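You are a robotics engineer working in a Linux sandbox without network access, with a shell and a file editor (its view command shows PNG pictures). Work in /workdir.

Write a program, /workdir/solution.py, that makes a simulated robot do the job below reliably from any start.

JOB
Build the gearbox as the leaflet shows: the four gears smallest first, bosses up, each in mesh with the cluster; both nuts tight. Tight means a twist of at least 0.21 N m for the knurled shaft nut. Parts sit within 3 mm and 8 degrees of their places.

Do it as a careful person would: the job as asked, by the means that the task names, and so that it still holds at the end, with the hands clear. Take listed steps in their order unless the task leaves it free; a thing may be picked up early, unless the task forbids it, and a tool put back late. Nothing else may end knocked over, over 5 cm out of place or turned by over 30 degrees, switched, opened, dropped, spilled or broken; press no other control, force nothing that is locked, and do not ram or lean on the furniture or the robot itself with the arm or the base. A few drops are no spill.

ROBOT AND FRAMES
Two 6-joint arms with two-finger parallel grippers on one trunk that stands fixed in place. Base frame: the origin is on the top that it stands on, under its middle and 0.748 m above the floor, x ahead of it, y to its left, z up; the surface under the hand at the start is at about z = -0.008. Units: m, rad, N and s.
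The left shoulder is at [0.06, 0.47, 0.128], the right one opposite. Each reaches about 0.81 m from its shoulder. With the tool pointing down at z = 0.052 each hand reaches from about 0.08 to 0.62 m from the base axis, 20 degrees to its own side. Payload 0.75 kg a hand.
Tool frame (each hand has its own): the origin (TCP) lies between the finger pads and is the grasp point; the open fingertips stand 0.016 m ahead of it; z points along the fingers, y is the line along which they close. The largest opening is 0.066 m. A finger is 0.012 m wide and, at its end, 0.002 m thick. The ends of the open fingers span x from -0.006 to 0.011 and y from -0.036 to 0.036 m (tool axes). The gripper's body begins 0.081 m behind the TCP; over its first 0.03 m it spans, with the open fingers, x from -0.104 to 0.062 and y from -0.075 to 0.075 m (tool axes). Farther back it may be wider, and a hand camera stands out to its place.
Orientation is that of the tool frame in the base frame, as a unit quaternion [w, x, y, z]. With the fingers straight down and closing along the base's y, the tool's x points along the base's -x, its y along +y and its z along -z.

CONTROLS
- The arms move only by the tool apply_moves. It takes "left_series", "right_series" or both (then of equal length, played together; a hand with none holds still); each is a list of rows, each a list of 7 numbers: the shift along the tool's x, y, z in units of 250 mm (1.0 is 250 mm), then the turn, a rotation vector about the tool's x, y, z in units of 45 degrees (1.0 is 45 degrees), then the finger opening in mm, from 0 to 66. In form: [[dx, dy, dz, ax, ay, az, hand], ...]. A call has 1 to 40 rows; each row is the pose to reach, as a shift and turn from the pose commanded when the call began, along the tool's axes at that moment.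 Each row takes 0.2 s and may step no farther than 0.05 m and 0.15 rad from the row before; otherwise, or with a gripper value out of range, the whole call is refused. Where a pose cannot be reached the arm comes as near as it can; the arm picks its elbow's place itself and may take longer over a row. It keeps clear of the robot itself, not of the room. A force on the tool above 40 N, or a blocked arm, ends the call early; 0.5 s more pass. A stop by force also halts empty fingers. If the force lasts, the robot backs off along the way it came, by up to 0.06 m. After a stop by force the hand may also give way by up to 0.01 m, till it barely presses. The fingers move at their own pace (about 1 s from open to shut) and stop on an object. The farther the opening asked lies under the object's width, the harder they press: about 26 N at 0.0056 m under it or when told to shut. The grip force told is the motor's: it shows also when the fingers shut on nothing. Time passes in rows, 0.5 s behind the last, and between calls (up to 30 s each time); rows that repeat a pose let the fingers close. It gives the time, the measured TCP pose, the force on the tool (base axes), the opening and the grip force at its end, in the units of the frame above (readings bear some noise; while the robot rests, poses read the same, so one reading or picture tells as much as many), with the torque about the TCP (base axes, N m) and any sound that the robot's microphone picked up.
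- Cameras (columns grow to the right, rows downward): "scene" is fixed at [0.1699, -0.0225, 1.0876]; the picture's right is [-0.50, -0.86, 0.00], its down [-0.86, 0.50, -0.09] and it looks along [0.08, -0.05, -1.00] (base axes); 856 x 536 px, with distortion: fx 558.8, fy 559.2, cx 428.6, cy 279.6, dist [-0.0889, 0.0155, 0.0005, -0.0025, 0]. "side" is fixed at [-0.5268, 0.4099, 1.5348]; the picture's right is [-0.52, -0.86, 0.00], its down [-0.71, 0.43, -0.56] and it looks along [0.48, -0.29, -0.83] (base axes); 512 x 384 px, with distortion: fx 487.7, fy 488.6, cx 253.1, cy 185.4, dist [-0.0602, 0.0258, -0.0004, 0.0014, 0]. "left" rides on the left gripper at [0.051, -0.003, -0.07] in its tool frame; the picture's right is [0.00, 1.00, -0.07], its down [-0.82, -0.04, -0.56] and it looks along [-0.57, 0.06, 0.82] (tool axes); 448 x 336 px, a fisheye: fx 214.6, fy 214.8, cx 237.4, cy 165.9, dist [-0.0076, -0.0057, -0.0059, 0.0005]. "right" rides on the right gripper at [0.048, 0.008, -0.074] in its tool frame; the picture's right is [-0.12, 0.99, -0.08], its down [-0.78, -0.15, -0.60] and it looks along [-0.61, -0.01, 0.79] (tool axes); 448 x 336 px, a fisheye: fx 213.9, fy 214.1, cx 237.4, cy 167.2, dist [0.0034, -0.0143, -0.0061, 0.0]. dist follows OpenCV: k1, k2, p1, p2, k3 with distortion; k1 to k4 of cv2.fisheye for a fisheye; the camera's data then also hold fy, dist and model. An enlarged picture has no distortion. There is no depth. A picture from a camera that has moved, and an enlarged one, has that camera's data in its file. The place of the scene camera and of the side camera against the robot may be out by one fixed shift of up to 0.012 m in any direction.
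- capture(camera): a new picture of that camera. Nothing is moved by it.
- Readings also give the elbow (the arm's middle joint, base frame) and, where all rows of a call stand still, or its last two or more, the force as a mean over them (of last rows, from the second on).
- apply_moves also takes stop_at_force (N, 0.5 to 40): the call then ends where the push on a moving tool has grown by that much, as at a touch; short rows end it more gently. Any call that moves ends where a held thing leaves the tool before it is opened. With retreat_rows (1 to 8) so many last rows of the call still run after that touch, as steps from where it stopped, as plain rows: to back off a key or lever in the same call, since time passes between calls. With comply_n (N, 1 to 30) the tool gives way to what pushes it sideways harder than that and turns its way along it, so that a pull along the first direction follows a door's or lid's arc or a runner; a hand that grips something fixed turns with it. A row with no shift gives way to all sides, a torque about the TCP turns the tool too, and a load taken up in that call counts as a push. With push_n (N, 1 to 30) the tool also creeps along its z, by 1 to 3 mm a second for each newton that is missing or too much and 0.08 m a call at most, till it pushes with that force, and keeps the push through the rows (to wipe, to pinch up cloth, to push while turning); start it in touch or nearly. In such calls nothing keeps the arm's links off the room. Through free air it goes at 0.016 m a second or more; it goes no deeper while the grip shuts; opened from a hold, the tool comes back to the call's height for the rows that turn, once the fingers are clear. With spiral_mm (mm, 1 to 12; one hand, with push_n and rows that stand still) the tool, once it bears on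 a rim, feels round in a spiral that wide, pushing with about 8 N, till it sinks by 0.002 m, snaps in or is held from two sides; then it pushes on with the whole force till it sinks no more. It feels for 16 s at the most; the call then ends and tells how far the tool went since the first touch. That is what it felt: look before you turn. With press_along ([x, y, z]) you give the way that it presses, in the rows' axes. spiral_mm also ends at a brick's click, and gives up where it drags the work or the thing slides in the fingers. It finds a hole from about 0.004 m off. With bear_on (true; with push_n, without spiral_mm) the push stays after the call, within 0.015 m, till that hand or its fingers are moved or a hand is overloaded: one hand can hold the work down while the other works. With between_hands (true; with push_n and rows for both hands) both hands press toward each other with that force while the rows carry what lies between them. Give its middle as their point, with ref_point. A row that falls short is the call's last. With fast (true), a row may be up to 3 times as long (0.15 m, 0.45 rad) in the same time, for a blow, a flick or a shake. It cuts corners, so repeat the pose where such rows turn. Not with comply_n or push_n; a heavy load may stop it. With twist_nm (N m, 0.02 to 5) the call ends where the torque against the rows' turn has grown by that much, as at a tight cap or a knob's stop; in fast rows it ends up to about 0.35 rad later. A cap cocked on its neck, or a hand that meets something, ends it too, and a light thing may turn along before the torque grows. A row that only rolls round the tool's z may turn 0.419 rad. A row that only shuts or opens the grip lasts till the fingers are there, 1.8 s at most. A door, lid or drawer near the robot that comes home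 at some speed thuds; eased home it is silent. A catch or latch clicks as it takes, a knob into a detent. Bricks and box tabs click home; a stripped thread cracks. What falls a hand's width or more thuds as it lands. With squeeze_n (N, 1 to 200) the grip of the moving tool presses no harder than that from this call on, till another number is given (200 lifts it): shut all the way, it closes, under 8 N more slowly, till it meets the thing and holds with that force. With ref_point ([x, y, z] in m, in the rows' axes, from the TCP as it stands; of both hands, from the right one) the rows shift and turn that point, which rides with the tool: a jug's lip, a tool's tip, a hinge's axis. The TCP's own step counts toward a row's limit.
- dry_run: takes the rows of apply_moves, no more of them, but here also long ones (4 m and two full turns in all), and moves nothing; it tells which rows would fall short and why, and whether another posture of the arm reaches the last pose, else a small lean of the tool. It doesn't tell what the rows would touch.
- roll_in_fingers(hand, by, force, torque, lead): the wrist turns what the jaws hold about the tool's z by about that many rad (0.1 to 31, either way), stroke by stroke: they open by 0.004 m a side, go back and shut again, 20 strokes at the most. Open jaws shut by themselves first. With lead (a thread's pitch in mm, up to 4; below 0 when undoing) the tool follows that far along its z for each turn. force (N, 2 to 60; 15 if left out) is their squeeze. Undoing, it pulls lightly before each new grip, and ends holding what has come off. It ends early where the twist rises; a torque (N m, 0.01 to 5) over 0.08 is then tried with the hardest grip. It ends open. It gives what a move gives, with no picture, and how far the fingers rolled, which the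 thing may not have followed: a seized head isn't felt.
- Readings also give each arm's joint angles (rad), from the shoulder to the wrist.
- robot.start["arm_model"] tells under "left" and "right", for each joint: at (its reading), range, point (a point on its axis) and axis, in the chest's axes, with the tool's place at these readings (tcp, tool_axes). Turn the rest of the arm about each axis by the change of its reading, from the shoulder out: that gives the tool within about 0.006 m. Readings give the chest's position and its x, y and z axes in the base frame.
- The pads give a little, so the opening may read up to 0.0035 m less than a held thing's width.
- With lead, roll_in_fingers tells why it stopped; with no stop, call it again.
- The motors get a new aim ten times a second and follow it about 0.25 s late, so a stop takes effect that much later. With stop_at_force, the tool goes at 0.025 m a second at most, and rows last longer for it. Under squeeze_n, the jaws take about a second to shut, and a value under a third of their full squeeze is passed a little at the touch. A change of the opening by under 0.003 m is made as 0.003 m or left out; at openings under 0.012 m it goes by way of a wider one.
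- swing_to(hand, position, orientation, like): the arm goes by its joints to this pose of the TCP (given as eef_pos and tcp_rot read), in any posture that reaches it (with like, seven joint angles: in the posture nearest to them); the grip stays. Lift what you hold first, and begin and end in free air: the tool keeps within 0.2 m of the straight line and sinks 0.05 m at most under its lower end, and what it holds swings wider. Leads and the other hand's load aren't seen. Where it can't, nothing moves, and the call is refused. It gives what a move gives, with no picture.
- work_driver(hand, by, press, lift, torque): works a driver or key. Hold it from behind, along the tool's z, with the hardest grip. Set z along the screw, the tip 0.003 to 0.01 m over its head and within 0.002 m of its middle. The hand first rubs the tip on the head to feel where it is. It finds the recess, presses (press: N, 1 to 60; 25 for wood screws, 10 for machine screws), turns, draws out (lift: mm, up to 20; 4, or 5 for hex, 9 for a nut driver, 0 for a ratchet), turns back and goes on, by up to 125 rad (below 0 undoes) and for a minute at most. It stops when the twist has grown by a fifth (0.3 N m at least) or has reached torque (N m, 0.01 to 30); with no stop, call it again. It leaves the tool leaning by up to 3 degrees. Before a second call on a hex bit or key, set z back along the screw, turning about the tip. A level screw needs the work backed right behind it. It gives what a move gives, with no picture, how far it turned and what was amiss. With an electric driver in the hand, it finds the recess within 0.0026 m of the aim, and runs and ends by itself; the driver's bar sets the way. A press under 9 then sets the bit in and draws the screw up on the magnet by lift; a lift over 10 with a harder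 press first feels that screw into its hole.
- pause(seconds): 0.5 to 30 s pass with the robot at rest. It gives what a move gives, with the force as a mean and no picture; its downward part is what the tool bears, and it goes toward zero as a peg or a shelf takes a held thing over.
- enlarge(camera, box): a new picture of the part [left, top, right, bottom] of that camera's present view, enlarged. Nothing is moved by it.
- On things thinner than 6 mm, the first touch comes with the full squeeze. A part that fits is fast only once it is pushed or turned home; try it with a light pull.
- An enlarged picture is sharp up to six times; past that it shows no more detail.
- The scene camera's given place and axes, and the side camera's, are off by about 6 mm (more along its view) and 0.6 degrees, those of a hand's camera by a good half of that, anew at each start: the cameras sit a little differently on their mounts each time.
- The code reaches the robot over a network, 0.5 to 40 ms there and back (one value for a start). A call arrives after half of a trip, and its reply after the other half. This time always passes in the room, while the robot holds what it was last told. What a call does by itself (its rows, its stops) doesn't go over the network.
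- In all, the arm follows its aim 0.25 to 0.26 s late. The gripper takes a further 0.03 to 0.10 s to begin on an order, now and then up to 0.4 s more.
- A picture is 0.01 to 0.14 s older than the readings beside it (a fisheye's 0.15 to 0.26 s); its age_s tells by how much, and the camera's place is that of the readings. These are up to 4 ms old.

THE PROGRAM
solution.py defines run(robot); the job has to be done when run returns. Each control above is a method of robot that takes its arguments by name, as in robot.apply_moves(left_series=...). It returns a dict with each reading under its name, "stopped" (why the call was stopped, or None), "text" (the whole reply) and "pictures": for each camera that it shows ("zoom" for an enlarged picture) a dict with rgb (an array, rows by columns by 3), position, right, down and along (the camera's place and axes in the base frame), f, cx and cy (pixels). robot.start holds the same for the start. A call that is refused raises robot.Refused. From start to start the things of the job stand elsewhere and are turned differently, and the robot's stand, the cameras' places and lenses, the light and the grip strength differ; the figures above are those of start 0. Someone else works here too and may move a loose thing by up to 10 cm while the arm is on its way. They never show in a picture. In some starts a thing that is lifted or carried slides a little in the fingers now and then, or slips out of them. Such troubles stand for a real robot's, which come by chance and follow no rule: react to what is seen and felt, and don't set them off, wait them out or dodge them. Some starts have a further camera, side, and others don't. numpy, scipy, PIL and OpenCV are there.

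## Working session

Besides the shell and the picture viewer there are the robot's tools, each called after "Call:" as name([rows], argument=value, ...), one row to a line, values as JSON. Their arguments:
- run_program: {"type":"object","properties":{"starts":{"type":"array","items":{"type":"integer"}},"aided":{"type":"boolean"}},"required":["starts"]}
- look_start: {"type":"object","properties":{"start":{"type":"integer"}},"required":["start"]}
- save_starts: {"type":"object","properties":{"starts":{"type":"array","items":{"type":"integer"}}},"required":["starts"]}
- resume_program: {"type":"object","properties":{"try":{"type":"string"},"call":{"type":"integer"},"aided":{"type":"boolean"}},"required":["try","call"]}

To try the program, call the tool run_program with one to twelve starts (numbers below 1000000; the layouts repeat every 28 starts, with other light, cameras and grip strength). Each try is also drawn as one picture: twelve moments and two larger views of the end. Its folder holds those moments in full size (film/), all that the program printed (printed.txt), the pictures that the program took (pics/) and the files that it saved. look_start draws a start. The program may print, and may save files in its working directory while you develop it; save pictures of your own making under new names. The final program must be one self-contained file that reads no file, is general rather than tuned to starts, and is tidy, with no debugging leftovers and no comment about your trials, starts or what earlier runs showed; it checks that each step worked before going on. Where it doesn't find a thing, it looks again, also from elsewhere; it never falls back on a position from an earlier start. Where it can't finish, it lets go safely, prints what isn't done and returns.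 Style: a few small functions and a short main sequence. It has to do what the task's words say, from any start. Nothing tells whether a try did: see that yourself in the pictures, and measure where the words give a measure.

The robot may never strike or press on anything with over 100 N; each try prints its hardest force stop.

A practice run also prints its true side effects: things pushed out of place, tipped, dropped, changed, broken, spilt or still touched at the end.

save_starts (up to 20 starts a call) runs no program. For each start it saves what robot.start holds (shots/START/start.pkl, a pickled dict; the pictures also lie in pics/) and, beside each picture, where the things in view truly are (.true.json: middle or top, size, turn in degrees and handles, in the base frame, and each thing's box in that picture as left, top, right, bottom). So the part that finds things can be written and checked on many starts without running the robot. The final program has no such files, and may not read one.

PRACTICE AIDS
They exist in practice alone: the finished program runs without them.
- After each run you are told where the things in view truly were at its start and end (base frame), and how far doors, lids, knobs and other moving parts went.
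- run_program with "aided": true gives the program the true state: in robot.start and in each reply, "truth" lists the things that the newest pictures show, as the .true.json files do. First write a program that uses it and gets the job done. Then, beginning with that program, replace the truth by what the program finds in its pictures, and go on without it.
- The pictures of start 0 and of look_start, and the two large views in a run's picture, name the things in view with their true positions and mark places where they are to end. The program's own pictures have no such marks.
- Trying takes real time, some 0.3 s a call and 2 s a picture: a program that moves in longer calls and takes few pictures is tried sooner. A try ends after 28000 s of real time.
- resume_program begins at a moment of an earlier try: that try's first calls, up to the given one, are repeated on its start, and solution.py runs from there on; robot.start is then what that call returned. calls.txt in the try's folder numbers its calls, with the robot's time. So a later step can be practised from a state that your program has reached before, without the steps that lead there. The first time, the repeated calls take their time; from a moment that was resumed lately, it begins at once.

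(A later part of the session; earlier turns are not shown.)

```bash
cd /workdir/dev; cat p3_sight.py
```

```text
# ---------------------------------------------------------------- shapes, and how they are found in pictures

def loop(z, radius, straight=(0, 0), middle=(0, 0)):
    """The short edges, as pairs of points, that make up a level circle or a box with rounded corners."""
    angles = (np.arange(97) + 0.5) * np.pi / 48
    way = np.c_[np.cos(angles), np.sin(angles)]
    corners = np.c_[way * radius + np.sign(way) * straight + middle, np.full(97, z)]
    length = np.r_[0, np.cumsum(norm(np.diff(corners, axis=0), axis=1))]
    marks = np.linspace(0, length[-1], int(length[-1] / 2) + 40)
    points = np.transpose([np.interp(marks, length, column) for column in corners.T])
    return np.stack([points[:-1], points[1:]], 1)


def flanks(z, count, radius):
    """The edges of a ring of teeth where they cross the pitch circle."""
    angles = (np.arange(2 * count) + 0.5) * np.pi / count
    way = np.c_[np.cos(angles), np.sin(angles), 0 * angles]
    return np.stack([way * (radius - 0.5), way * (radius + 0.5)], 1) + UP * z


@dataclass(eq=False)
class Shape:
    """A kind of thing, in millimetres at the kit's nominal size, about the middle of its underside."""
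    loops: list
    radius: float
    height: float
    width: float = 0       # where the fingers hold it
    tips: float = 0        # and how high their tips then are
    teeth: tuple = ()      # height, count, pitch radius
    feet: tuple = ()       # lower edges of its walls, running with the outside on their right
    round: bool = True
    drums: tuple = ()      # for a part that can fall over: bottom, top, bore and radius of each step
    slant: float = 0       # by how much it has fallen over

    @property
    def small(self):
        """Small parts are plain rings, which can be taken for each other or for a gear's boss."""
        return self.radius < 19

    @property
    def bossed(self):
        return self.loops is BOSS

    def standing(self):
        return self

    def seen_from(self, view, pose, unit):
        """The shape with those of its lower edges that face the camera."""
        eye = apply(inv(pose), view.pose[:3, 3]) / unit
        facing = [foot[np.cross(eye - foot[:, 0], foot[:, 1] - foot[:, 0])[:, 2] > 0] for foot in self.feet]
        return replace(self, loops=self.loops + facing, feet=())

    def plain(self):
        """The shape for slanting views, in which a gear's boss is a surer mark than its teeth."""
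        return replace(self, teeth=(), radius=20) if self.bossed else self

    def edges(self, unit):
        return np.concatenate(self.loops + ([flanks(*self.teeth)] if self.teeth else [])) * unit


class Fallen(Shape):
    """A part that has fallen over towards +x, about the place of its support that lies under its grip."""

    def __init__(self, upright, slant):
        self.rims = np.concatenate([loop(z, radius) for drum in upright.drums for z in drum[:2] for radius in drum[2:]])
        fall = frame(turn=(0, slant, 0)) @ frame(-UP * (upright.tips + 5))
        points = apply(fall, self.rims[:, 0])
        low, high = points.min(0), points.max(0)
        self.upright, self.fall, self.middle = upright, raised(fall, -low[2]), (low + high) * [0.5, 0, 0]
        super().__init__([], abs(points[:, :2]).max(), high[2] - low[2], upright.width, min(-low[2] - 5, 7),
                         round=slant == np.pi, slant=slant)

    def standing(self):
        return self.upright

    def seen_from(self, view, pose, unit):
        """Its outline, cast along the line of sight on the level of its middle."""
        eye = apply(inv(pose), view.pose[:3, 3]) / unit
        sight = eye - self.middle - UP * self.height / 2
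        towards, drums = sight @ self.fall[:3, :3] / norm(sight), self.upright.drums
        side = level_way(heading(towards) + np.pi / 2)
        walls = [side * flank + np.outer([z, z + 1], UP) for bottom, top, _, radius in drums
                 for flank in (-radius, radius) for z in np.arange(bottom, top - 0.9)]
        edges = np.concatenate([self.rims, walls])
        along, rays = edges[:, 1] - edges[:, 0], edges[:, :1] + np.outer(np.arange(1, self.upright.height), towards)
        hidden, off_axis = abs(along @ towards) > 0.8 * norm(along, axis=1), norm(rays[..., :2], axis=2)
        for bottom, top, _, radius in drums:
            hidden |= ((bottom < rays[..., 2]) & (rays[..., 2] < top) & (off_axis < radius - 0.1)).any(1)
        outline = meet_level(eye, apply(self.fall, edges[~hidden]) - eye, self.height / 2)
        _, distinct = np.unique((outline.mean(1) / 1.5).round() @ [1, 1j, 0], return_index=True)
        return Shape([outline[distinct].round(3)], self.radius, self.height, round=self.round)


def ring(bore, radius, height, tips, *feet, drums=()):
    return Shape([loop(height, bore), loop(height, radius)], radius, height, 2 * radius, tips, feet=feet, drums=drums)


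def gear(count):
    return Shape(BOSS, count + 2, 18, 38.4, 10, (8.5, count, count))


BOSS_RING = 13.1
BOSS = [loop(17.7, 9.95), loop(18.2, BOSS_RING), loop(18.2, 16.85), loop(17.7, 18.8)]
WASHER = ring(6.1, 14, 3, -7, loop(0.3, 14), loop(0.3, 6.1)[:, ::-1])
SHIM = ring(10.3, 18, 3, -7, loop(0.3, 18), loop(0.3, 10.3)[:, ::-1])
COLLAR = ring(9.85, 13.5, 14, 2, loop(0.6, 13.5), drums=[(0, 14, 9.85, 13.5)])
NUT = ring(5.3, 13.8, 14, 2, loop(2.5, 13.8), drums=[(0, 2.5, 5.3, 10), (2.5, 14, 5.3, 13.8)])
CLUSTER = Shape([loop(86, 5.9), loop(86, 8.2)], 44, 86, 18.3, 77, (7.3, 55, 42.6))
BRIDGE = Shape([loop(12, 1, (47, 15)), loop(12, 5.9, middle=(30, 0)), loop(12, 5.9, middle=(-30, 0))],
               51, 12, 32, 2, feet=(loop(0, 1, (47, 15)),), round=False)
THIN, THICK = 30, -30
HOLDER_TOP, SHOULDER, THREAD_TOP, STUD_TOP = 36, 111.5, 132, 136.7
STUDS = [loop(STUD_TOP, 4.05, middle=(shaft, 0)) for shaft in (THIN, THICK)]
SHAFTS = Shape(STUDS + [loop(108.5, 9.5, middle=(THICK, 0)), loop(SHOULDER, 7.6, middle=(THICK, 0))], 40, STUD_TOP)
PLATE = Shape([loop(10, 1, (118.5, 68), (-2.2, 0)), loop(21, 30.5, (53, 24), (-2, 0))], 141, 22, round=False)
BOLTS = [loop(11.9, 8.4, middle=bolt) for bolt in product((-108.4, 104.5), (-56.25, 56.25))]
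LANDMARKS = np.concatenate(PLATE.loops[:1] + BOLTS + STUDS)


def edge_field(colour):
    """Each cell's edge direction as a complex number with the angle doubled, so that light and dark may swap."""
    smooth = blur(colour, 0.7)
    slope = (cv2.Sobel(smooth, -1, 0, 1) + 1j * cv2.Sobel(smooth, -1, 1, 0)) / 8
    strength = np.sqrt((abs(slope) ** 2).mean(2)) + 1e-6
    return (slope ** 2).mean(2) / (strength * (strength + 0.04))


def correlate(field, cells, weights):
    """For each cell of a field, the weighted mean of the field at the given offsets from it."""
    half = int(abs(cells).max()) + 2
    kernel = np.zeros((2 * half + 1,) * 2, np.float32)
    for corner in product((0, 1), repeat=2):
        near = np.floor(cells).astype(int) + corner
        np.add.at(kernel, tuple((near + half).T), weights * np.prod(1 - abs(near - cells), 1) / len(cells))
    return cv2.filter2D(field.astype(np.float32), -1, kernel, borderType=cv2.BORDER_CONSTANT)


@dataclass
class Sighting:
    score: float
    pose: np.ndarray
    eye: np.ndarray
    shape: Shape


def best_of(sightings):
    return max(sightings, key=lambda sighting: sighting.score)


class Search:
    """How well a shape would fit a view at each place near the origin of a plane, standing on that plane."""

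    def __init__(self, view, shape, unit, plane, reach, pitch, yaws=(0,)):
        self.view, self.shape, self.unit, self.plane, self.pitch = view, shape, unit, plane, pitch
        half = np.ceil((np.ones(2) * reach + shape.radius * unit) / pitch + 2) * pitch
        self.places = level_grid(-half, half, 0, pitch)
        self.score, self.yaw = self.match_loops(shape.loops or shape.seen_from(view, plane, unit).loops, yaws)
        if shape.teeth:
            wave = self.match_teeth(*shape.teeth)
            self.score, self.yaw = 0.5 * self.score + 0.8 * abs(wave), np.angle(wave) / shape.teeth[1]
        self.score[(abs(self.places[..., :2]) > reach).any(-1)] = 0

    def level(self, z):
        return self.view.flatten(apply(self.plane, self.places + UP * z * self.unit))

    def match_loops(self, loops, yaws):
        edges, levels = np.concatenate(loops), []
        for z in np.unique(edges[:, 0, 2]):
            colour, seen = self.level(z)
            levels.append((edge_field(colour) * seen, edges[edges[:, 0, 2] == z] @ [1, 1j, 0]))
        best, best_yaw = -1, 0
        for yaw in yaws:
            score = 0
            for field, ends in levels:
                ends = ends * np.exp(1j * yaw) * self.unit / self.pitch
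                normals = -np.exp(2j * np.angle(ends[:, 1] - ends[:, 0])) * len(ends) / len(edges)
                cells = np.c_[ends.real.mean(1), ends.imag.mean(1)]
                score = score + correlate(field.real, cells, normals.real) + correlate(field.imag, cells, normals.imag)
            best, best_yaw = np.maximum(score, best), np.where(score > best, yaw, best_yaw)
        return best, best_yaw

    def match_teeth(self, z, count, radius):
        colour, seen = self.level(z)
        grey = colour.mean(2)
        stripes = np.tanh((grey - blur(grey, 2 * MM / self.pitch)) / 0.08) * seen
        angles = np.arange(12 * count) * np.pi / (6 * count)
        cells = np.c_[np.cos(angles), np.sin(angles)] * radius * self.unit / self.pitch
        wave = np.exp(1j * count * angles)
        return correlate(stripes, cells, wave.real) + 1j * correlate(stripes, cells, wave.imag)

    def apart(self, pose, height):
        """For each place, how far the shape's top would be seen from the top of a thing of that pose and height."""
        eye, top = apply(inv(self.plane), [self.view.pose[:3, 3], apply(pose, UP * height * self.unit)])
        return norm((self.places - meet_level(eye, top - eye, self.shape.height * self.unit))[..., :2], axis=-1)

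    def best(self, weight=1.0):
        score = self.score * weight
        cell = np.unravel_index(score.argmax(), score.shape)
        pose = self.plane @ frame(self.places[cell], UP * self.yaw[cell])
        return Sighting(score[cell], pose, self.view.pose[:3, 3], self.shape)


def search_together(views, *arguments):
    """A search in which several views have to agree."""
    searches = [Search(view, *arguments) for view in views]
    searches[0].score = np.mean([search.score for search in searches], axis=0)
    return searches[0]


def weakest_side(views, unit, sighting):
    """How clearly the least clear of the four sides of a fallen part's outline shows."""
    scores = np.zeros(4)
    for view, side in product(views, range(4)):
        outline = sighting.shape.seen_from(view, sighting.pose, unit)
        ways = heading((outline.loops[0][:, 0] - sighting.shape.middle).T)
        outline.loops = [outline.loops[0][abs(wrap(ways - side * np.pi / 2)) < np.pi / 4]]
        scores[side] += Search(view, outline, unit, sighting.pose, MM, 0.7 * MM).best().score / len(views)
    return scores.min()


def ring_shows(view, unit, pose, radius, reach):
    """How clearly a circle shows about a place within reach of a pose's origin."""
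    return Search(view, Shape([loop(0, radius)], radius + 1, 0), unit, pose, reach, reach / 4).best().score


def hub_contrast(view, unit, pose):
    """How sharp a line runs all round a nut's upper face: the edge of the hub that belongs underneath."""
    spokes = np.array([np.outer(np.arange(7, 11.6, 0.1), level_way(angle * DEG)) for angle in range(0, 360, 2)])
    grey = view.flatten(apply(pose, (spokes + UP * 13.5) * unit))[0].mean(2)
    return np.median(abs(blur(grey, 1.5) - blur(grey, 4))[:, 4:-4].max(1))


def trace(view, edges, reach):
    """Looks across each edge for its image. Returns the pixels found, and normals as long as each find is sure."""
    ends = view.project(edges)
    middles, along = ends.mean(1), ends[:, 1] - ends[:, 0]
    normals = along[:, ::-1] * [1, -1] / norm(along, axis=1, keepdims=True)
    offsets = np.arange(-2 * reach, 2 * reach + 0.1, 0.2)
    profiles = sample(blur(view.colour, 0.6), middles[:, None] + normals[:, None] * offsets[:, None])
    slope = norm(np.gradient(cv2.GaussianBlur(profiles, (15, 1), 2.5), 0.2, axis=1), axis=2)
    peak = np.pad((slope[:, 1:-1] > slope[:, :-2]) & (slope[:, 1:-1] >= slope[:, 2:]), ((0, 0), (1, 1)))
    sureness = peak * slope / (slope + 12) * np.exp(-0.5 * (offsets / reach) ** 2) * (view.margin(middles) > 2)[:, None]
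    return middles + normals * offsets[sureness.argmax(1), None], normals * sureness.max(1)[:, None]


def fit_edges(views, edges, guess, spread, start=None):
    """Fits a thing's edges to views. spread: how far its pose, in its own axes, and its size may be off the guess."""
    def placed(x, points):
        return apply(guess @ twist(x), points * (1 + x[6]))

    def errors(x):
        points = placed(x, edges.mean(1))
        return np.concatenate([((view.project(points) - pixels) * normals).sum(1)
                               for view, (pixels, normals) in zip(views, traces)])[:, None] / 0.5

    x = np.r_[untwist(inv(guess) @ (guess if start is None else start)), 0]
    for reach in (4, 3, 2, 1.5, 1.5):
        traces = [trace(view, placed(x, edges), reach) for view in views]
        x = robust_fit(errors, np.array(spread) + 1e-6, (reach, reach * 0.7), x)
    return guess @ twist(x), 1 + x[6]
```

```bash
cd /workdir/dev; cat q34.py; python q34.py 045_start131 2>&1 | cut -c1-200 | tail -70
```

```text
import re,sys,glob
for f in sorted(glob.glob('/workdir/runs/'+sys.argv[1]+'*/log.txt')):
    print('#####',f.split('/')[-2]); o=[]
    for l in open(f):
        n=l[1:l.index(']')].strip(); t=l[l.index(']')+1:].strip(); nums=lambda s:[float(x) for x in re.findall(r'-?\d+\.\d*',s)]
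        if t.startswith(('plan','upright')):
            if o: print(re.sub(' +',' ',' '.join(o)))
            o=[n,t[:t.index('(')].split()[-2][:4] if t[0]=='p' else 'UPRIGHT',('L' if 'left' in t else 'R')+'%d'%nums(t[t.index('['):])[0],'' if 'None' in t else 'relay']
        if t.startswith('depth') and len(sys.argv)>2: o.append(t[6:])
        if t.startswith('descend'): a=t.split()[1]
        if t.startswith('enter'): x=nums(t); o.append(f'|d{a} {(x[0]**2+x[1]**2)**.5:.1f}/{-x[2]:.0f}')
        if t.startswith('sink') and 'caught' in t: o.append('c%.0f'%nums(t)[2])
        if t.startswith('SETBACK') and 'test' not in t: o.append('SB:'+('left tool' if 'left the tool' in t else 'force' if 'force' in t else t[8:28]))
        if t.startswith('RESULT') and 'False' in t: o.append('FAIL')
        if t.startswith('seat'): o.append('seat%.1f'%nums(t)[3])
        if t.startswith('tight'): o.append('T')
    print(' '.join(o))
##### 045_start131
666 wash L30 |d4 1.0/12 seat-2.2
763 coll R20 |d0 1.1/10 seat-1.6
792 clus R0 |d8 3.2/2 SB:'it does not go on i
830 clus R0 |d9 5.4/3 SB:'it does not go on i
870 clus R0 |d7 0.2/7 seat0.5
921 gear R0 |d3 0.7/6 c6 c6 c6 seat-1.6
963 gear L0 relay
977 gear R0 |d4 0.9/8 seat-1.0
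1122 gear R-10 relay
1137 gear R0 |d0 0.3/8 seat0.0
1222 gear R0 SB:left tool
1364 gear R-20 relay
1377 gear R0 SB:'it is not where it 
1399 gear R0 SB:left tool
1429 gear R0 |d3 0.1/7 c5 c5 c6 c2 seat0.0
1467 shim R30 |d5 0.9/8 c9 c9 seat1.5 seat-0.3
1521 brid R20 |d4 0.9/8 c6 seat-0.7
1554 nut R20 relay
1567 nut R0 SB:left tool
1612 nut R0 SB:'it is upside down')
1621 UPRIGHT R-35 relay
1653 UPRIGHT R-20 relay
1694 nut R0 |d2 1.7/1 c12 seat8.8 T seat-0.3
1822 nut L10 relay SB:'it is not between t
1853 UPRIGHT L-30 relay SB:force
1854 UPRIGHT L-30 relay SB:'it is not where it 
1876 UPRIGHT L40 relay SB:force
1877 UPRIGHT L40 relay SB:force
1882 UPRIGHT L30 relay SB:force
1887 UPRIGHT L30 relay SB:force
1892 UPRIGHT L30 relay SB:force
1897 UPRIGHT L10 relay SB:force
1902 UPRIGHT L30 relay SB:force
```

```bash
cd /workdir/dev; ./L 045_start131 1760 1910 170 | tail -90
```

```text
[1760]   pinch [ 0.5  0.3 -0.1]
[1762]   stroke 2.2 w 25.3 [ 0.2 -0.6]
[1764]   pinch [-0.7 -0.9  1.2]
[1766]   stroke 2.2 w 23.7 [-0.1  0.4]
[1768]   pinch [-0.3 -0.6  1.9]
[1770]    .. apply_moves {'stopped': 'stopped in row 11 (right hand): the torque grew by the amount asked; the commanded pose is now the measured one'}
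[1770]   stroke 0.1 w 25.0 [-1.1 -1.9]
[1775]   pinch [0.  1.2 1.5]
[1777]    .. apply_moves {'stopped': 'stopped in row 20 (right hand): the torque grew by the amount asked; the commanded pose is now the measured one'}
[1778]    .. apply_moves {'stopped': 'stopped in row 3 (right hand): the torque grew by the amount asked; the commanded pose is now the measured one'}
[1778]   tight -0.04 w 23.7 [-0.6 -1.6] [-0.2, 0.1, -0.09] 27.8
[1783]   plate [-0.2  0.4 -0.3] 
[1785]   on shaft 0.71 
[1785]   seat 0.71 [-0.5  0.3 -0.3]
[1785] ===== second nut 1464.5
[1795]   candidate 0.51 [373.  573.   -8.4]
[1804]   examine 0.17 [378.2 571.6  -8.5] [-0.3 -9.4] ['', '', '']
[1804]   candidate 0.49 [365.  629.   25.4]
[1813]   examine 0.19 [371.6 632.2  32.3] [-13.3 -17.6] ['', '', '']
[1813]   candidate 0.47 [510.  452.   -8.4]
[1822]   examine 0.57 [502.4 446.4   6.1] [-0.4 -5.6] ['', '', '']
[1822]   rivals []
[1822] plan second nut 67 (38 3) left [ 10.    0.  -33.1 -76.4] [174.  -2.]
[1825]   inspect 0.60 [ 1.2 -0.5] 
[1825]   rivals []
[1825]   hub 0.010
[1827]    descend 0 [ 1.2  1.2 -0.8]
[1829]    descend 1 [-0.6 -0.1 -1.9]
[1830]    descend 0 [ 0.2 -0.5 -0.6]
[1830]   at grip [ 0.2 -0.5 -0.6]
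[1831] SETBACK 'it is not between the fingers') [array([501.9, 445.7,  23.1])]
[1844]   newcomer 0.60 [546.  430.   -8.4]
[1853]   fallen 0.40 135 [530.7 439.1  -8.4] ['', '', '']
[1853] upright 120 left [-30. -24.  70.]
[1854]    .. apply_moves {'stopped': 'stopped in row 30 (left hand): the force on the tool passed its limit at 40 N (the readings are from after the stop); the commanded 
[1854] SETBACK 'stopped in row 30 (left hand): the force on the tool passed its limit a [array([494.7, 439.4, 106.6])]
[1854] upright 128 left [-30. -24.  70.]
[1857]   inspect 0.06 [ -0.1 -13.8] 
[1857] SETBACK 'it is not where it was seen') [array([545.2, 433.8, 109.9])]
[1867]   newcomer 0.59 [609.  412.   -8.4]
[1876]   fallen 0.40 45 [594.5 423.9  -8.4] ['', '', '']
[1876] upright 47 left [ 40.  12. -45.]
[1877]    .. apply_moves {'stopped': 'stopped in row 25 (left hand): the force on the tool passed its limit at 40 N (the readings are from after the stop); the commanded 
[1877] SETBACK 'stopped in row 25 (left hand): the force on the tool passed its limit a [array([583.5, 423.1,  64.6])]
[1877] upright 55 left [ 40.  12. -45.]
[1880]   inspect 0.52 [0.8 2.8] 
[1882]    .. apply_moves {'stopped': 'stopped in row 6 (left hand): the force on the tool passed its limit at 60 N (the readings are from after the stop); the commanded p
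[1882] SETBACK 'stopped in row 6 (left hand): the force on the tool passed its limit at [array([592.4, 423. ,  70.7])]
[1882] upright 65 left [ 30.    2.1 -45. ]
[1885]   inspect 0.51 [0.9 2.2] 
[1887]    .. apply_moves {'stopped': 'stopped in row 5 (left hand): the force on the tool passed its limit at 52 N (the readings are from after the stop); the commanded p
[1887] SETBACK 'stopped in row 5 (left hand): the force on the tool passed its limit at [array([594.1, 431.8,  71.3])]
[1887] upright 90 left [ 30. 357. -45.]
[1890]   inspect 0.49 [0.2 2.5] 
[1892]    .. apply_moves {'stopped': 'stopped in row 6 (left hand): the force on the tool passed its limit at 40 N (the readings are from after the stop); the commanded p
[1892] SETBACK 'stopped in row 6 (left hand): the force on the tool passed its limit at [array([595.7, 440. ,  70.2])]
[1892] upright 92 left [ 30.  345.6 -45. ]
[1895]   inspect 0.47 [6.8 9.1] 
[1897]    .. apply_moves {'stopped': 'stopped in row 6 (left hand): the force on the tool passed its limit at 40 N (the readings are from after the stop); the commanded p
[1897] SETBACK 'stopped in row 6 (left hand): the force on the tool passed its limit at [array([600.2, 443.2,  69.5])]
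[1897] upright 104 left [ 10.  338.2 -45. ]
[1900]   inspect 0.61 [ 2.5 13. ] 
[1902]    .. apply_moves {'stopped': 'stopped in row 6 (left hand): the force on the tool passed its limit at 55 N (the readings are from after the stop); the commanded p
[1902] SETBACK 'stopped in row 6 (left hand): the force on the tool passed its limit at [array([607.4, 444.7,  70.1])]
[1902] upright 122 left [ 30.  356.1 -45. ]
[1905]   inspect 0.50 [ 1.6 -0.1] 
[1907]    .. apply_moves {'stopped': 'stopped in row 6 (left hand): the force on the tool passed its limit at 46 N (the readings are from after the stop); the commanded p
[1907] SETBACK 'stopped in row 6 (left hand): the force on the tool passed its limit at [array([603.1, 450.2,  71.2])]
[1908] END ['second nut'] 1695.4 499 MB
```

```bash
cd /workdir/dev; cat p2_arm.py
```

```text
# ---------------------------------------------------------------- the arms

FINGERTIP = 16 * MM
WIDE_OPEN = 66 * MM
WRIST = 0.2
TRAVEL_HEIGHT = 0.185
NEAR_FOOT, NEAR_TRUNK = 0.23, 0.15
TURNING_CIRCLE = 0.19


def pointing_down(position, yaw, tilt=0.0):
    """Tool pose with the camera behind the fingers as seen along yaw; the fingers lean forward by tilt."""
    return frame(position, UP * yaw) @ frame(turn=(0, np.pi - tilt, 0))


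def yaw_of(tool):
    return heading(tool[:3, 1]) - np.pi / 2


def hand_points(opening):
    """Corners of the fingers, the rail, its bracket, the camera and the motor, in the tool frame."""
    fingers = [(x, side * (opening / MM / 2 + y), 16 - 97 * t) for t in np.linspace(0, 1, 7) for side in (-1, 1)
               for x in (-2 - 22 * t, 8 + 35 * t) for y in (0, 2 + 40 * t)]
    rail = product((-35, 0, 35), range(-80, 81, 20), [-81])
    bracket = product((-104, -80, -56), (-25, 0, 25), [-81])
    camera = product((35, 50, 65), (-18, 0, 18), [-60])
    motor = product((-35, 45), (-40, -20, 0, 20, 40), (-105, -130))
    return np.array([*fingers, *rail, *bracket, *camera, *motor]) * MM


def to_trunk(points):
    """How near points come to the trunk, a pole that leans back above its foot."""
    x, y, z = points.T
    return np.hypot(x + 0.4 * np.maximum(0, z - 0.1), y).min() - 35 * MM


def off_the_trunk(pose):
    """The pose, moved ahead as far as the hand needs to pass the trunk."""
    while to_trunk(apply(pose, hand_points(WIDE_OPEN))) < 10 * MM:
        pose = frame((5 * MM, 0, 0)) @ pose
    return pose


class Arm:
    """One arm. Its poses are true ones: the readings, corrected by the calibration."""
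    JOINTS = [0, 1, 3, 4, 5, 6]
    FRICTION = np.array([2.6, 4.5, 6.5, 2, 3, 2.3]) * 1e-3
    FRICTION_PER_LEVER, SAG_PER_LEVER = np.array([[0, 32, 0, 0, 0, 0], [0, 50, 16, 0, 0, 0]]) * 1e-3
    FLAWS = np.r_[[2 * DEG] * 6, [1 * DEG] * 6, [3 * MM] * 3, [0.4 * DEG] * 3]

    def __init__(self, robot, side, bench):
        self.robot, self.side, self.bench = robot, side, bench
        start, model = robot.start, robot.start['arm_model'][side]
        chest = from_axes(start['chest position'], start['chest axes'])
        self.points = apply(chest, model['point'])[self.JOINTS]
        axes = np.array(model['axis'])[self.JOINTS] @ chest[:3, :3].T
        self.axes = axes / norm(axes, axis=1, keepdims=True)
        self.zero, self.limits = np.array(model['at'])[self.JOINTS], np.array(model['range'])[self.JOINTS]
        self.zero_tool = chest @ from_axes(model['tcp'], model['tool_axes'])
        self.shoulder, self.outward = self.points[1], np.sign(self.points[1, 1])
        self.length = norm(self.points[2] - self.shoulder) + norm(self.points[4] - self.points[2])
        self.flaws, self.slack = np.zeros(len(self.FLAWS)), np.zeros(6)
        self.opening, self.hanging, self.parked, self.other = WIDE_OPEN, 0.0, False, None
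        self.note(start)
        self.camera = View(start['pictures'][side])
        self.bracket = inv(self.chain(self.joints)[0]) @ self.camera.pose

    def chain(self, joints):
        """Tool pose and Jacobian."""
        pose, points, axes = np.eye(4), [], []
        for point, axis, angle in zip(self.points, self.axes, joints - self.zero):
            points.append(apply(pose, point))
            axes.append(pose[:3, :3] @ axis)
            pose = pose @ frame(point, axis * angle) @ frame(-point)
        pose = pose @ self.zero_tool
        return pose, np.c_[np.cross(axes, pose[:3, 3] - points), axes].T

    def bent(self, joints, flaws):
        """True joint angles: each is off by a constant and gives under the hand's weight."""
        return joints + flaws[:6] + flaws[6:12] * self.chain(joints)[1][2]

    def camera_at(self, joints, flaws):
        return self.chain(self.bent(joints, flaws))[0] @ self.bracket @ twist(flaws[12:])

    def solve(self, pose, joints):
        for _ in range(6):
            reached, jacobian = self.chain(joints)
            change = np.linalg.solve(jacobian.T @ jacobian + 1e-5 * np.eye(6), jacobian.T @ gap(reached, pose))
            joints = joints + change / max(1, norm(change) / 0.4)
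        return joints

    @property
    def pose(self):
        return self.chain(self.bent(self.joints, self.flaws))[0]

    @property
    def rolled(self):
        """The last joint's angle about the tool's z."""
        return self.joints[5] * np.sign(self.axes[5] @ self.zero_tool[:3, 2])

    @property
    def holding(self):
        return self.opening == 0 and self.width > 4 * MM

    def note(self, reply):
        joints = np.array(reply[f'{self.side}_joint angles'])[self.JOINTS]
        pose, jacobian = self.chain(joints)
        self.joints = joints + np.linalg.pinv(jacobian[:3]) @ (reply[f'{self.side}_eef_pos'] - pose[:3, 3])
        self.width = reply[f'{self.side}_gripper_width']

    def series(self, rows):
        """Shifts and turns from the commanded pose, at the present opening, as the robot takes them."""
        units = [0.25] * 3 + [np.pi / 4] * 3
        return {f'{self.side}_series': [[*(row / units).tolist(), float(self.opening / MM)] for row in rows]}

    def play(self, rows, **options):
        """Returns why the robot stopped or fell short, if it did."""
        reply = self.robot.apply_moves(**self.series(rows), **options)
        self.note(reply)
        if reply['stopped']:
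            self.slack = np.divide(*self.sag_and_friction(self.joints))
        if "the robot's body" in reply['text']:
            away = -15 * MM * self.to_own_body(self.pose) @ self.pose[:3, :3]
            self.note(self.robot.apply_moves(**self.series([np.r_[away, 0, 0, 0]] * 2)))
        return reply['stopped'] or ('a pose is out of reach' if 'out of reach' in reply['text'] else '')

    def sag_and_friction(self, joints):
        lever = -self.chain(joints)[1][2]
        return self.SAG_PER_LEVER * lever, self.FRICTION + self.FRICTION_PER_LEVER * abs(lever)

    def commands(self, path):
        """For the present pose and each true pose of a path: the pose to command, the joint readings and the slack.

        Slack is how far a joint's command leads it, in units of what friction holds back; only a touch takes it past 1.
        """
        joints, slack = self.bent(self.joints, self.flaws), self.slack
        offset, steps = self.joints - joints, []
        for pose in [None] + path:
            if pose is not None:
                before, joints = joints, self.solve(pose, joints)
                slack = np.clip(np.clip(slack, -1, 1) + (joints - before) / 0.0025, -1, 1)
            sag, friction = self.sag_and_friction(joints)
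            steps.append((self.chain(joints + offset + friction * slack - sag)[0], joints + offset, slack))
        return map(list, zip(*steps))

    def follow(self, path, touching=False):
        poses, joints, slacks = self.commands(path)
        poses, self.parked = through(poses + poses[-1:], 0.048, 0.14), False
        for first in range(0, len(poses) - 1, 40):
            stopped = self.play([untwist(inv(poses[first]) @ pose) for pose in poses[first + 1:first + 41]])
            if stopped and touching and 'left the tool' not in stopped:
                return
            if stopped:
                raise Setback(stopped)
        missed = (joints[-1] - self.joints) / self.sag_and_friction(self.joints)[1]
        stuck = abs(self.joints - joints[0]) < 0.003
        self.slack = slacks[-1] + missed if touching else np.clip(slacks[-1] + missed * stuck, -1, 1)

    def move(self, *goals, stride=0.015, touching=False):
        self.follow(through([self.pose, *goals], stride)[1:], touching)

    def descend(self, goal, tolerance, point=(0, 0, FINGERTIP)):
        """Comes down to a pose, anew until a point that rides with the tool is about as near to its goal as asked."""
        stretch = self.stretch(goal)
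        for attempt in range(10):
            if attempt:
                self.move(raised(goal, 8 * MM))
            self.move(goal, stride=0.01 * stretch)
            miss, allowance = apply(goal, point) - apply(self.pose, point), attempt ** 2 / 50 * MM
            log('   descend', attempt, miss * 1e3)  #D
            if miss[2] < -np.interp(stretch, (0.8, 0.92), (6, 10)) * MM:
                break
            if norm(miss[:2]) < tolerance + allowance and abs(miss[2]) < 2.5 * MM + 2 * allowance:
                return
        raise Setback('the hand does not get there')

    def roll(self, angle, stride=0.4, **options):
        """Turns the last joint alone. Returns why it stopped."""
        angles = np.linspace(0, angle, int(abs(angle) / stride) + 2)[1:]
        return self.play(np.outer(angles, np.eye(6)[5]), **options)

    def stretch(self, pose):
        return norm(apply(pose, (0, 0, -WRIST)) - self.shoulder) / self.length

    def wrist_bend(self, pose):
        way = apply(pose, (0, 0, -WRIST)) - self.shoulder
        slope = np.arcsin(way[2] / norm(way)) - np.arccos(min(1, self.stretch(pose)))
        return np.arccos((level_way(heading(way)) * np.cos(slope) + UP * np.sin(slope)) @ pose[:3, 2])

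    def above(self, pose, height):
        """The pose raised; a hand that leans in towards the arm's own foot is drawn back along its fingers."""
        inward = (self.shoulder - pose[:3, 3]) * [1, 1, 0]
        leaning_in = norm(inward) < NEAR_FOOT and pose[:3, 2] @ inward > 0
        return frame(height * (pose[:3, 2] / pose[2, 2] if leaning_in else UP)) @ pose

    def lifted(self, pose):
        """The pose at a height that clears the work, drawn in or out as far as reach and the leaflet ask."""
        pose = self.above(pose, max(0, self.bench.z + TRAVEL_HEIGHT + self.hanging - pose[2, 3]))
        inward = (self.shoulder - pose[:3, 3]) * [1, 1, 0]
        while norm(inward) > TURNING_CIRCLE and (self.stretch(pose) > 0.96 or self.wrist_bend(pose) > 2.1
                                                 or pose[0, 3] > 0.44):
            pose, inward = frame(inward * 0.01) @ pose, inward * 0.99
        return off_the_trunk(frame(inward * min(0, 1 - TURNING_CIRCLE / norm(inward))) @ pose)

    def route(self, goal):
        """Poses that lead up, across, in front of the shoulder and the trunk, and down to a pose in free air."""
        start, end = self.lifted(self.pose), self.lifted(goal)
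        bearings = [heading(pose[:3, 3] - self.shoulder) for pose in (start, end)]
        yaws = [bearing + wrap(yaw_of(pose) - bearing) for pose, bearing in zip((start, end), bearings)]
        across = line(start, end, 0.04, spin=yaws[1] - yaws[0])
        for pose in across[:-1]:
            beside = pose[1, 3] - self.shoulder[1]
            if abs(beside) < TURNING_CIRCLE:
                pose[0, 3] = max(pose[0, 3], self.shoulder[0] + np.sqrt(TURNING_CIRCLE ** 2 - beside ** 2))
        return [*line(self.pose, start, 0.03), start, *map(off_the_trunk, across), end, *line(end, goal, 0.03)]

    def to_own_body(self, pose):
        """The level direction to the arm's own foot or to the trunk; zero where neither is near."""
        for post, near in ((self.shoulder, NEAR_FOOT), (0, NEAR_TRUNK)):
            way = (post - pose[:3, 3]) * [1, 1, 0]
            if norm(way) < near:
                return way / norm(way)
        return np.zeros(3)

    def clears_itself(self, goal, margin):
        """Whether the hand gets to a pose, and by a margin farther, without meeting the robot's own body."""
        inward = self.to_own_body(goal)
        if not inward.any():
            return True
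        (now, *poses), _, _ = self.commands(self.route(frame(margin * (inward - UP / 2)) @ goal))
        rows = [untwist(inv(now) @ poses[index]) for index in np.linspace(0, len(poses) - 1, 12).astype(int)]
        return 'fall short' not in self.robot.dry_run(**self.series(rows))['text']

    def travel(self, goal):
        self.other.park()
        self.follow(self.route(goal))

    def park(self):
        """Swings out of the other arm's way and out of the scene camera's view of the work."""
        if not self.parked:
            place = self.shoulder + [0.06, 0.27 * self.outward, 0.19]
            self.follow(self.route(pointing_down(place, 75 * DEG * self.outward)))
            self.parked = True

    def grip(self, opening, squeeze=200):
        self.opening = opening
        self.play(np.zeros((2, 6)), squeeze_n=squeeze)

    def view_of(self, picture):
        view = View(picture)
        self.joints = self.solve(view.pose @ inv(self.bracket), self.joints)
        view.pose = self.camera_at(self.joints, self.flaws)
        return view

    def settle(self):
        self.note(self.robot.pause(seconds=0.6))

    def picture(self):
        self.settle()
        return self.view_of(self.robot.capture(camera=self.side)['pictures'][self.side])

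    def close_up(self, place, radius):
        """An enlarged picture of what lies within a radius of a place."""
        self.settle()
        self.camera.pose = self.camera_at(self.joints, self.flaws)
        half = self.camera.focal * np.arctan(radius / norm(place - self.camera.pose[:3, 3]))
        middle = np.clip(self.camera.project(place), half, self.camera.size - half)
        box = np.clip([middle - half, middle + half], 0, self.camera.size).astype(int).ravel().tolist()
        return self.view_of(self.robot.enlarge(camera=self.side, box=box)['pictures']['zoom'])


def line(start, goal, stride, turn=0.11, spin=0.0):
    """Poses along a straight line; spin is a turn about the upright that is to be made that way round."""
    way = np.r_[gap(start, goal)[:3], gap(start, frame(turn=-UP * spin) @ goal)[3:]]
    count = int(max(norm(way[:3]) / stride, (norm(way[3:]) + abs(spin)) / turn)) + 1
    upright = frame(-start[:3, 3]) @ start
    return [frame(start[:3, 3] + way[:3] * t, UP * spin * t) @ frame(turn=way[3:] * t) @ upright
            for t in np.arange(1, count + 1) / count]


def through(corners, stride, turn=0.11):
    return corners[:1] + [pose for start, goal in zip(corners, corners[1:]) for pose in line(start, goal, stride, turn)]


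def nearest(arms, place):
    return min(arms, key=lambda arm: norm(arm.shoulder - place))


# ---------------------------------------------------------------- calibration

# x, distance from the middle line, z, turn from the arm's own bearing and tilt (degrees)
CALIBRATION_POSES = [(0.30, 0.30, 0.22, 0, 0), (0.34, 0.16, 0.21, -60, 0), (0.29, 0.05, 0.21, 0, 22),
                     (0.21, 0.15, 0.21, 70, 0), (0.22, 0.26, 0.19, 0, -18), (0.34, 0.28, 0.19, 75, 20),
                     (0.36, 0.38, 0.20, -70, 15)]
FIRST_FIX = ((3, 18), (3, 8), (2, 4), (1, 3), (1, 2))


def fit_flaws(bench, arms, sightings):
    """Fits the scene camera's pose, the bench's height and both arms' flaws to the hand cameras' sightings."""
    solvers = [np.linalg.pinv(slopes(lambda x: matches.errors(view.pose @ twist(x)).ravel(), np.zeros(6))[1])
               for _, _, view, matches in sightings]
    noise = np.r_[[0.3 * MM] * 3, [0.07 * DEG] * 3]

    def errors(x):
        flaws = dict(zip(arms, np.split(x[7:], len(arms))))
        remap = partial(bench.remapped, correction=twist(x), z=bench.z + x[6])
        return np.array([solver @ matches.errors(arm.camera_at(joints, flaws[arm]), remap).ravel()
                         for (arm, joints, _, matches), solver in zip(sightings, solvers)]) / noise

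    spread = np.r_[[8 * MM] * 3, [0.7 * DEG] * 3, 8 * MM, np.tile(Arm.FLAWS, len(arms))]
    x = robust_fit(errors, spread, (1000, 100, 10, 4, 3))
    misfits = norm(errors(x), axis=1)
    for arm, flaws in zip(arms, np.split(x[7:], len(arms))):
        arm.flaws = flaws
    bench.correct(twist(x), bench.z + x[6])
    log('calibration', misfits, [len(s[3].rays) for s in sightings], bench.z)  #D
    return misfits


def calibrate(bench, arms):
    shots = []
    for arm in arms:
        for x, y, z, turn, tilt in CALIBRATION_POSES:
            place = np.array([x, y * arm.outward, z])
            arm.travel(pointing_down(place, heading(place - arm.shoulder) + turn * DEG * arm.outward, tilt * DEG))
            view = arm.picture()
            shots.append((arm, arm.joints, view))
        arm.park()
    for rounds in (FIRST_FIX, FIRST_FIX[1:], FIRST_FIX[2:], FIRST_FIX[3:]):
        sightings = []
        for arm, joints, view in shots:
            view.pose = arm.camera_at(joints, arm.flaws)
            matches = bench.locate(view, rounds)
            if matches:
                sightings.append((arm, joints, view, matches))
        if len(sightings) < 3:
            raise Setback('the hand cameras do not recognise the bench')
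        misfits = fit_flaws(bench, arms, sightings)
    bench.wood = np.concatenate([sighting[3].places for sighting in sightings])
    for arm in arms:
        if sum(sighting[0] is arm and misfit < 8 for sighting, misfit in zip(sightings, misfits)) < 4:
            raise Setback(f'the {arm.side} arm could not be calibrated')
```

```bash
cd /workdir/runs/045_start131; ls; ls ov | grep -E "^(18[0-9][0-9])" | head -30; ls pics | grep scene | tail -8; cat /workdir/dev/mont.py
```

```text
calls.pkl
calls.txt
film
film.png
log.txt
ov
pics
printed.txt
solution.py
state.pkl
views.pkl
1804_examine0.jpg
1804_examine1.jpg
1804_examine2.jpg
1813_examine0.jpg
1813_examine1.jpg
1813_examine2.jpg
1822_examine0.jpg
1822_examine1.jpg
1822_examine2.jpg
1825_inspect.jpg
1853_fallen0.jpg
1853_fallen1.jpg
1853_fallen2.jpg
1857_inspect.jpg
1876_fallen0.jpg
1876_fallen1.jpg
1876_fallen2.jpg
1880_inspect.jpg
1885_inspect.jpg
1890_inspect.jpg
1895_inspect.jpg
000_scene.json
000_scene.png
1971_scene.json
1971_scene.png
import sys
from PIL import Image, ImageDraw
def mont(files, cols, out='/workdir/pics/m.png', scale=1.0, crop=None, label=True):
    ims=[]
    for f in files:
        m=Image.open(f).convert('RGB') if isinstance(f,str) else (f if isinstance(f,Image.Image) else Image.fromarray(f).convert('RGB'))
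        if crop: m=m.crop(crop)
        if scale!=1: m=m.resize((int(m.width*scale),int(m.height*scale)),Image.LANCZOS)
        if label and isinstance(f,str): ImageDraw.Draw(m).text((3,3),'/'.join(f.split('/')[-3:]).replace('/pics',''),fill=(255,255,0))
        ims.append(m)
    w=max(m.width for m in ims); h=max(m.height for m in ims)
    W=Image.new('RGB',(w*cols,h*((len(ims)+cols-1)//cols)))
    for i,m in enumerate(ims): W.paste(m,((i%cols)*w,(i//cols)*h))
    W.save(out)
if __name__=='__main__':
    mont(sys.argv[4:],int(sys.argv[2]),'/workdir/pics/'+sys.argv[1]+'.png',float(sys.argv[3]))
```

```bash
cd /workdir/dev; cat p1_base.py; cat q7.py
```

```text
"""Builds the gearbox of the leaflet with two soft arms.

The scene camera maps the bench. Each hand camera finds its own place against the wood grain of that map, which
calibrates the arms, and measures every part before it is gripped, in the fingers, and after it is let go.
Poses are 4 x 4 matrices in the base frame; lengths are in metres unless a table says millimetres.
"""
from contextlib import suppress
from copy import copy
from dataclasses import dataclass, replace
from functools import partial
from itertools import product

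import cv2
import numpy as np
from numpy.linalg import inv, norm
from scipy.spatial.transform import Rotation

MM, DEG = 0.001, np.pi / 180
UP = np.array([0.0, 0.0, 1.0])


class Setback(Exception):
    """A step did not work."""


TROUBLES = Setback, ValueError, cv2.error  # a fit or a search that breaks down counts as a setback too


# ---------------------------------------------------------------- geometry

def frame(position=(0, 0, 0), turn=(0, 0, 0)):
    pose = np.eye(4)
    pose[:3, :3] = cv2.Rodrigues(np.array(turn, float))[0]
    pose[:3, 3] = position
    return pose


def twist(vector):
    return frame(vector[:3], vector[3:6])


def untwist(pose):
    return np.r_[pose[:3, 3], Rotation.from_matrix(pose[:3, :3]).as_rotvec()]


def from_axes(position, axes):
    return frame(position, Rotation.from_matrix(np.transpose(axes)).as_rotvec())


def apply(pose, points):
    return np.asarray(points) @ pose[:3, :3].T + pose[:3, 3]


def raised(pose, height):
    return frame(UP * height) @ pose


def gap(start, goal):
    """Shift and turn from one pose to another, in base axes."""
    return np.r_[goal[:3, 3] - start[:3, 3], untwist(goal @ inv(start))[3:]]


def heading(vector):
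    return np.arctan2(vector[1], vector[0])


def level_way(angle):
    return np.array([np.cos(angle), np.sin(angle), 0])


def wrap(angle, period=2 * np.pi):
    return (angle + period / 2) % period - period / 2


def slopes(function, x, step=1e-6):
    """Value and numerical Jacobian."""
    value = function(x)
    return value, np.stack([(function(x + step * unit) - value) / step for unit in np.eye(len(x))], -1)


def robust_fit(errors, spread, scales, x=None):
    """Minimises errors(x), rows of errors in sigmas, ignoring far-out rows; x is expected within spread of zero."""
    x = np.zeros(len(spread)) if x is None else x
    prior = np.asarray(spread) ** -2.0
    for scale in scales:
        error, jacobian = slopes(errors, x)
        weight = 1 / (1 + (error ** 2).sum(1) / scale ** 2)
        rows = (jacobian * weight[:, None, None]).reshape(-1, len(x))
        information = rows.T @ rows + np.diag(prior)
        x = x - np.linalg.solve(information, rows.T @ (error * weight[:, None]).ravel() + prior * x)
    return x


# ---------------------------------------------------------------- cameras and the map of the bench

def sample(image, pixels):
    pixels = np.clip(pixels, -1e4, 1e4).astype(np.float32)
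    return cv2.remap(image, pixels[..., 0], pixels[..., 1], cv2.INTER_LINEAR, borderMode=cv2.BORDER_REPLICATE)


def blur(image, sigma):
    return cv2.GaussianBlur(image, (0, 0), sigma)


def level_grid(low, high, z, pitch):
    x, y = np.meshgrid(np.arange(low[0], high[0], pitch), np.arange(low[1], high[1], pitch), indexing='ij')
    return np.stack([x, y, np.full_like(x, z)], -1)


class View:
    """A picture with its camera: a fisheye's, or an enlarged one, which has no distortion."""

    def __init__(self, picture):
        self.colour = picture['rgb'].astype(np.float32)
        self.focal = np.array([picture['f'], picture.get('fy', picture['f'])])
        self.centre, self.lens = np.array([picture['cx'], picture['cy']]), None
        if picture.get('model') == 'fisheye':  # its pixels count from their corners
            self.centre, self.lens = self.centre - 0.5, np.r_[picture['dist'][::-1], 1]
        self.pose = from_axes(picture['position'], [picture[axis] for axis in ('right', 'down', 'along')])

    @property
    def size(self):
        return np.array(self.colour.shape[1::-1])

    def project(self, points):
        local = apply(inv(self.pose), points)
        flat = local[..., :2] / np.maximum(local[..., 2:], 1e-6)
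        if self.lens is not None:
            tangent = norm(flat, axis=-1, keepdims=True) + 1e-12
            angle = np.arctan(tangent)
            flat = flat / tangent * angle * np.polyval(self.lens, angle ** 2)
        return flat * self.focal + self.centre

    def margin(self, pixels):
        return np.minimum(pixels, self.size - 1 - pixels).min(-1)

    def flatten(self, grid):
        """Logarithmic colours at a grid of points, and which of the points are in the picture."""
        pixels = self.project(grid)
        colour = sample(self.colour, pixels)
        return np.log(colour + 12), (self.margin(pixels) > 0) & colour.any(-1)


def stitch(tiles):
    """One view out of three by three enlargements."""
    whole, total = copy(tiles[4]), 0
    whole.centre = whole.centre + whole.size
    for tile in tiles:
        zoom = whole.focal / tile.focal
        weight = np.minimum(tile.margin(np.indices(tile.size).T), 40).astype(np.float32)[..., None]
        placing = np.c_[np.diag(zoom), whole.centre - zoom * tile.centre]
        total = total + cv2.warpAffine(np.dstack([tile.colour * weight, weight]), placing, 3 * whole.size)
    whole.colour = total[..., :3] / np.maximum(total[..., 3:], 1e-6)
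    return whole


def grain(grey):
    return np.tanh((blur(grey, 1) - blur(grey, 4)) / 0.05)


def meet_level(origin, rays, z):
    return origin + rays * ((z - origin[2]) / rays[..., 2])[..., None]


@dataclass
class Matches:
    """Patches of the bench: rays in a hand camera, places on the map, and weights across and along the grain."""
    rays: np.ndarray
    places: np.ndarray
    weights: np.ndarray

    def errors(self, camera, remap=lambda places: places):
        places = remap(self.places)
        seen = meet_level(camera[:3, 3], self.rays @ camera[:3, :3].T, places[:, 2])
        return np.einsum('nij,nj->ni', self.weights, (seen - places)[:, :2])

    def agreeing(self, camera):
        good = norm(self.errors(camera), axis=1) < 3
        return Matches(self.rays[good], self.places[good], self.weights[good])


def match_patch(area, patch):
    """Shift of a patch from the middle of an area, in cells, and its weight; None without a clear match."""
    score = cv2.matchTemplate(area, patch, cv2.TM_CCOEFF_NORMED).astype(float)
    i, j = np.unravel_index(score.argmax(), score.shape)
    if score[i, j] < 0.6 or min(i, j) == 0 or max(i, j) == len(score) - 1:
        return None
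    s = score[i - 1:i + 2, j - 1:j + 2]
    skew = (s[0, 2] + s[2, 0] - s[0, 0] - s[2, 2]) / 4
    bend, axes = np.linalg.eigh([[2 * s[1, 1] - s[0, 1] - s[2, 1], skew], [skew, 2 * s[1, 1] - s[1, 0] - s[1, 2]]])
    bend = np.maximum(bend, 1e-4)
    fine = axes @ np.clip(axes.T @ [s[2, 1] - s[0, 1], s[1, 2] - s[1, 0]] / (2 * bend), -1, 1)
    sigma = np.sqrt((1.01 - s[1, 1]) / (30 * bend) + 0.2 ** 2)
    return fine + [i, j] - len(score) // 2, axes.T / sigma[:, None]


class Bench:
    """The bench top as the scene camera shows it, on a map with cells of a millimetre."""
    LOW, HIGH, PATCH = (-0.12, -0.8), (0.72, 0.7), 22

    def __init__(self, robot):
        self.robot, self.z, self.correction = robot, 0.0, np.eye(4)

    def photograph(self):
        size = np.array(self.robot.start['pictures']['scene']['rgb'].shape[1::-1])
        corners = [size * 5 // 16 * step for step in product(range(3), repeat=2)]
        boxes = [np.r_[corner, corner + size * 3 // 8].tolist() for corner in corners]
        self.view = stitch([View(self.robot.enlarge(camera='scene', box=box)['pictures']['zoom']) for box in boxes])
        self.draw(self.correction)

    def draw(self, correction):
        self.view.pose = self.view.pose @ correction
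        self.grid = level_grid(self.LOW, self.HIGH, self.z, MM)
        self.colour, self.seen = self.view.flatten(self.grid)
        grey = self.colour.mean(2)
        self.grain = {cell: grain(blur(grey, 0.5 * cell)[::cell, ::cell]) for cell in (1, 2, 3)}

    def correct(self, correction, z):
        self.correction, self.z = self.correction @ correction, z
        self.draw(correction)

    def remapped(self, places, correction, z):
        """Where places of the map would lie with a corrected scene camera and bench height."""
        better = self.view.pose @ correction
        return meet_level(better[:3, 3], apply(inv(self.view.pose), places) @ better[:3, :3].T, z)

    def match(self, view, cell, reach):
        n, eye = self.PATCH, view.pose[:3, 3]
        span = 1.8 * (eye[2] - self.z)
        first = np.maximum((eye[:2] - span - self.LOW) / (cell * MM), 0).astype(int)
        window = tuple(slice(i, i + int(2 * span / (cell * MM))) for i in first)
        grid, area = self.grid[::cell, ::cell][window], np.pad(self.grain[cell][window], reach)
        colour, seen = view.flatten(grid)
        picture, usable = grain(colour.mean(2)), seen & self.seen[::cell, ::cell][window]
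        found = []
        for i, j in product(*(range(0, size - n, n * 2 // 3) for size in usable.shape)):
            if usable[i:i + n, j:j + n].all():
                hit = match_patch(area[i:i + n + 2 * reach, j:j + n + 2 * reach], picture[i:i + n, j:j + n])
                if hit:
                    middle = (grid[i, j] + grid[i + n - 1, j + n - 1]) / 2
                    found.append((middle, middle + np.r_[hit[0] * cell * MM, 0], hit[1] / (cell * MM)))
        if len(found) < 5:
            return None
        middles, places, weights = map(np.array, zip(*found))
        return Matches(apply(inv(view.pose), middles), places, weights)

    def locate(self, view, rounds):
        """Corrects a hand view's pose against the map. Returns the agreeing patches, or None if too few agree."""
        guess, spread = view.pose, np.r_[[0.3 * MM] * 3, [0.1 * DEG] * 3] * np.prod(rounds[0])
        for cell, reach in rounds:
            matches = self.match(view, cell, reach)
            if not matches:
                return None
            change = robust_fit(lambda x: matches.errors(guess @ twist(x)), spread,
                                (4 * reach, 2 * reach, reach, 3, 2, 2), untwist(inv(guess) @ view.pose))
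            view.pose = guess @ twist(change)
        good = matches.agreeing(view.pose)
        return good if len(good.rays) > max(25, 0.55 * len(matches.rays)) else None
from lib import *
def kitfor(d,name=None):
    R=Replay('/workdir/runs/'+d); S=unpickle(f'/workdir/runs/{d}/state.pkl'); s=[s for s in S if name in (None,s[1])][0]
    B=Bench(R); B.__dict__.update(s[3]); B.photograph(); K=Kit(B); K.__dict__.update(s[2]); K.spots=B.grid[::3,::3]
    for p,x in zip(K.parts,s[4]): p.pose=x['pose']
    A=[Arm(R,x,B) for x in('left','right')]
    for a,x in zip(A,s[5]): a.__dict__.update(x)
    A[0].other,A[1].other=A[::-1]
    return R,K,A
if __name__=='__main__':
    R,K,A=kitfor(sys.argv[1]); im=showmap(K.bench,K)
    if len(sys.argv)>2:
        a=A[sys.argv[2]=='right']; a.note(R.L[int(sys.argv[3])][3])
        for q in apply(a.pose,hand_points(a.width)): cv2.circle(im,((q[:2]-K.bench.LOW)*1e3).astype(int)[::-1].tolist(),3,(255,0,0),-1)
    Image.fromarray(cv2.resize(im,None,fx=.7,fy=.7,interpolation=cv2.INTER_AREA)).save('/workdir/pics/a.png')
```

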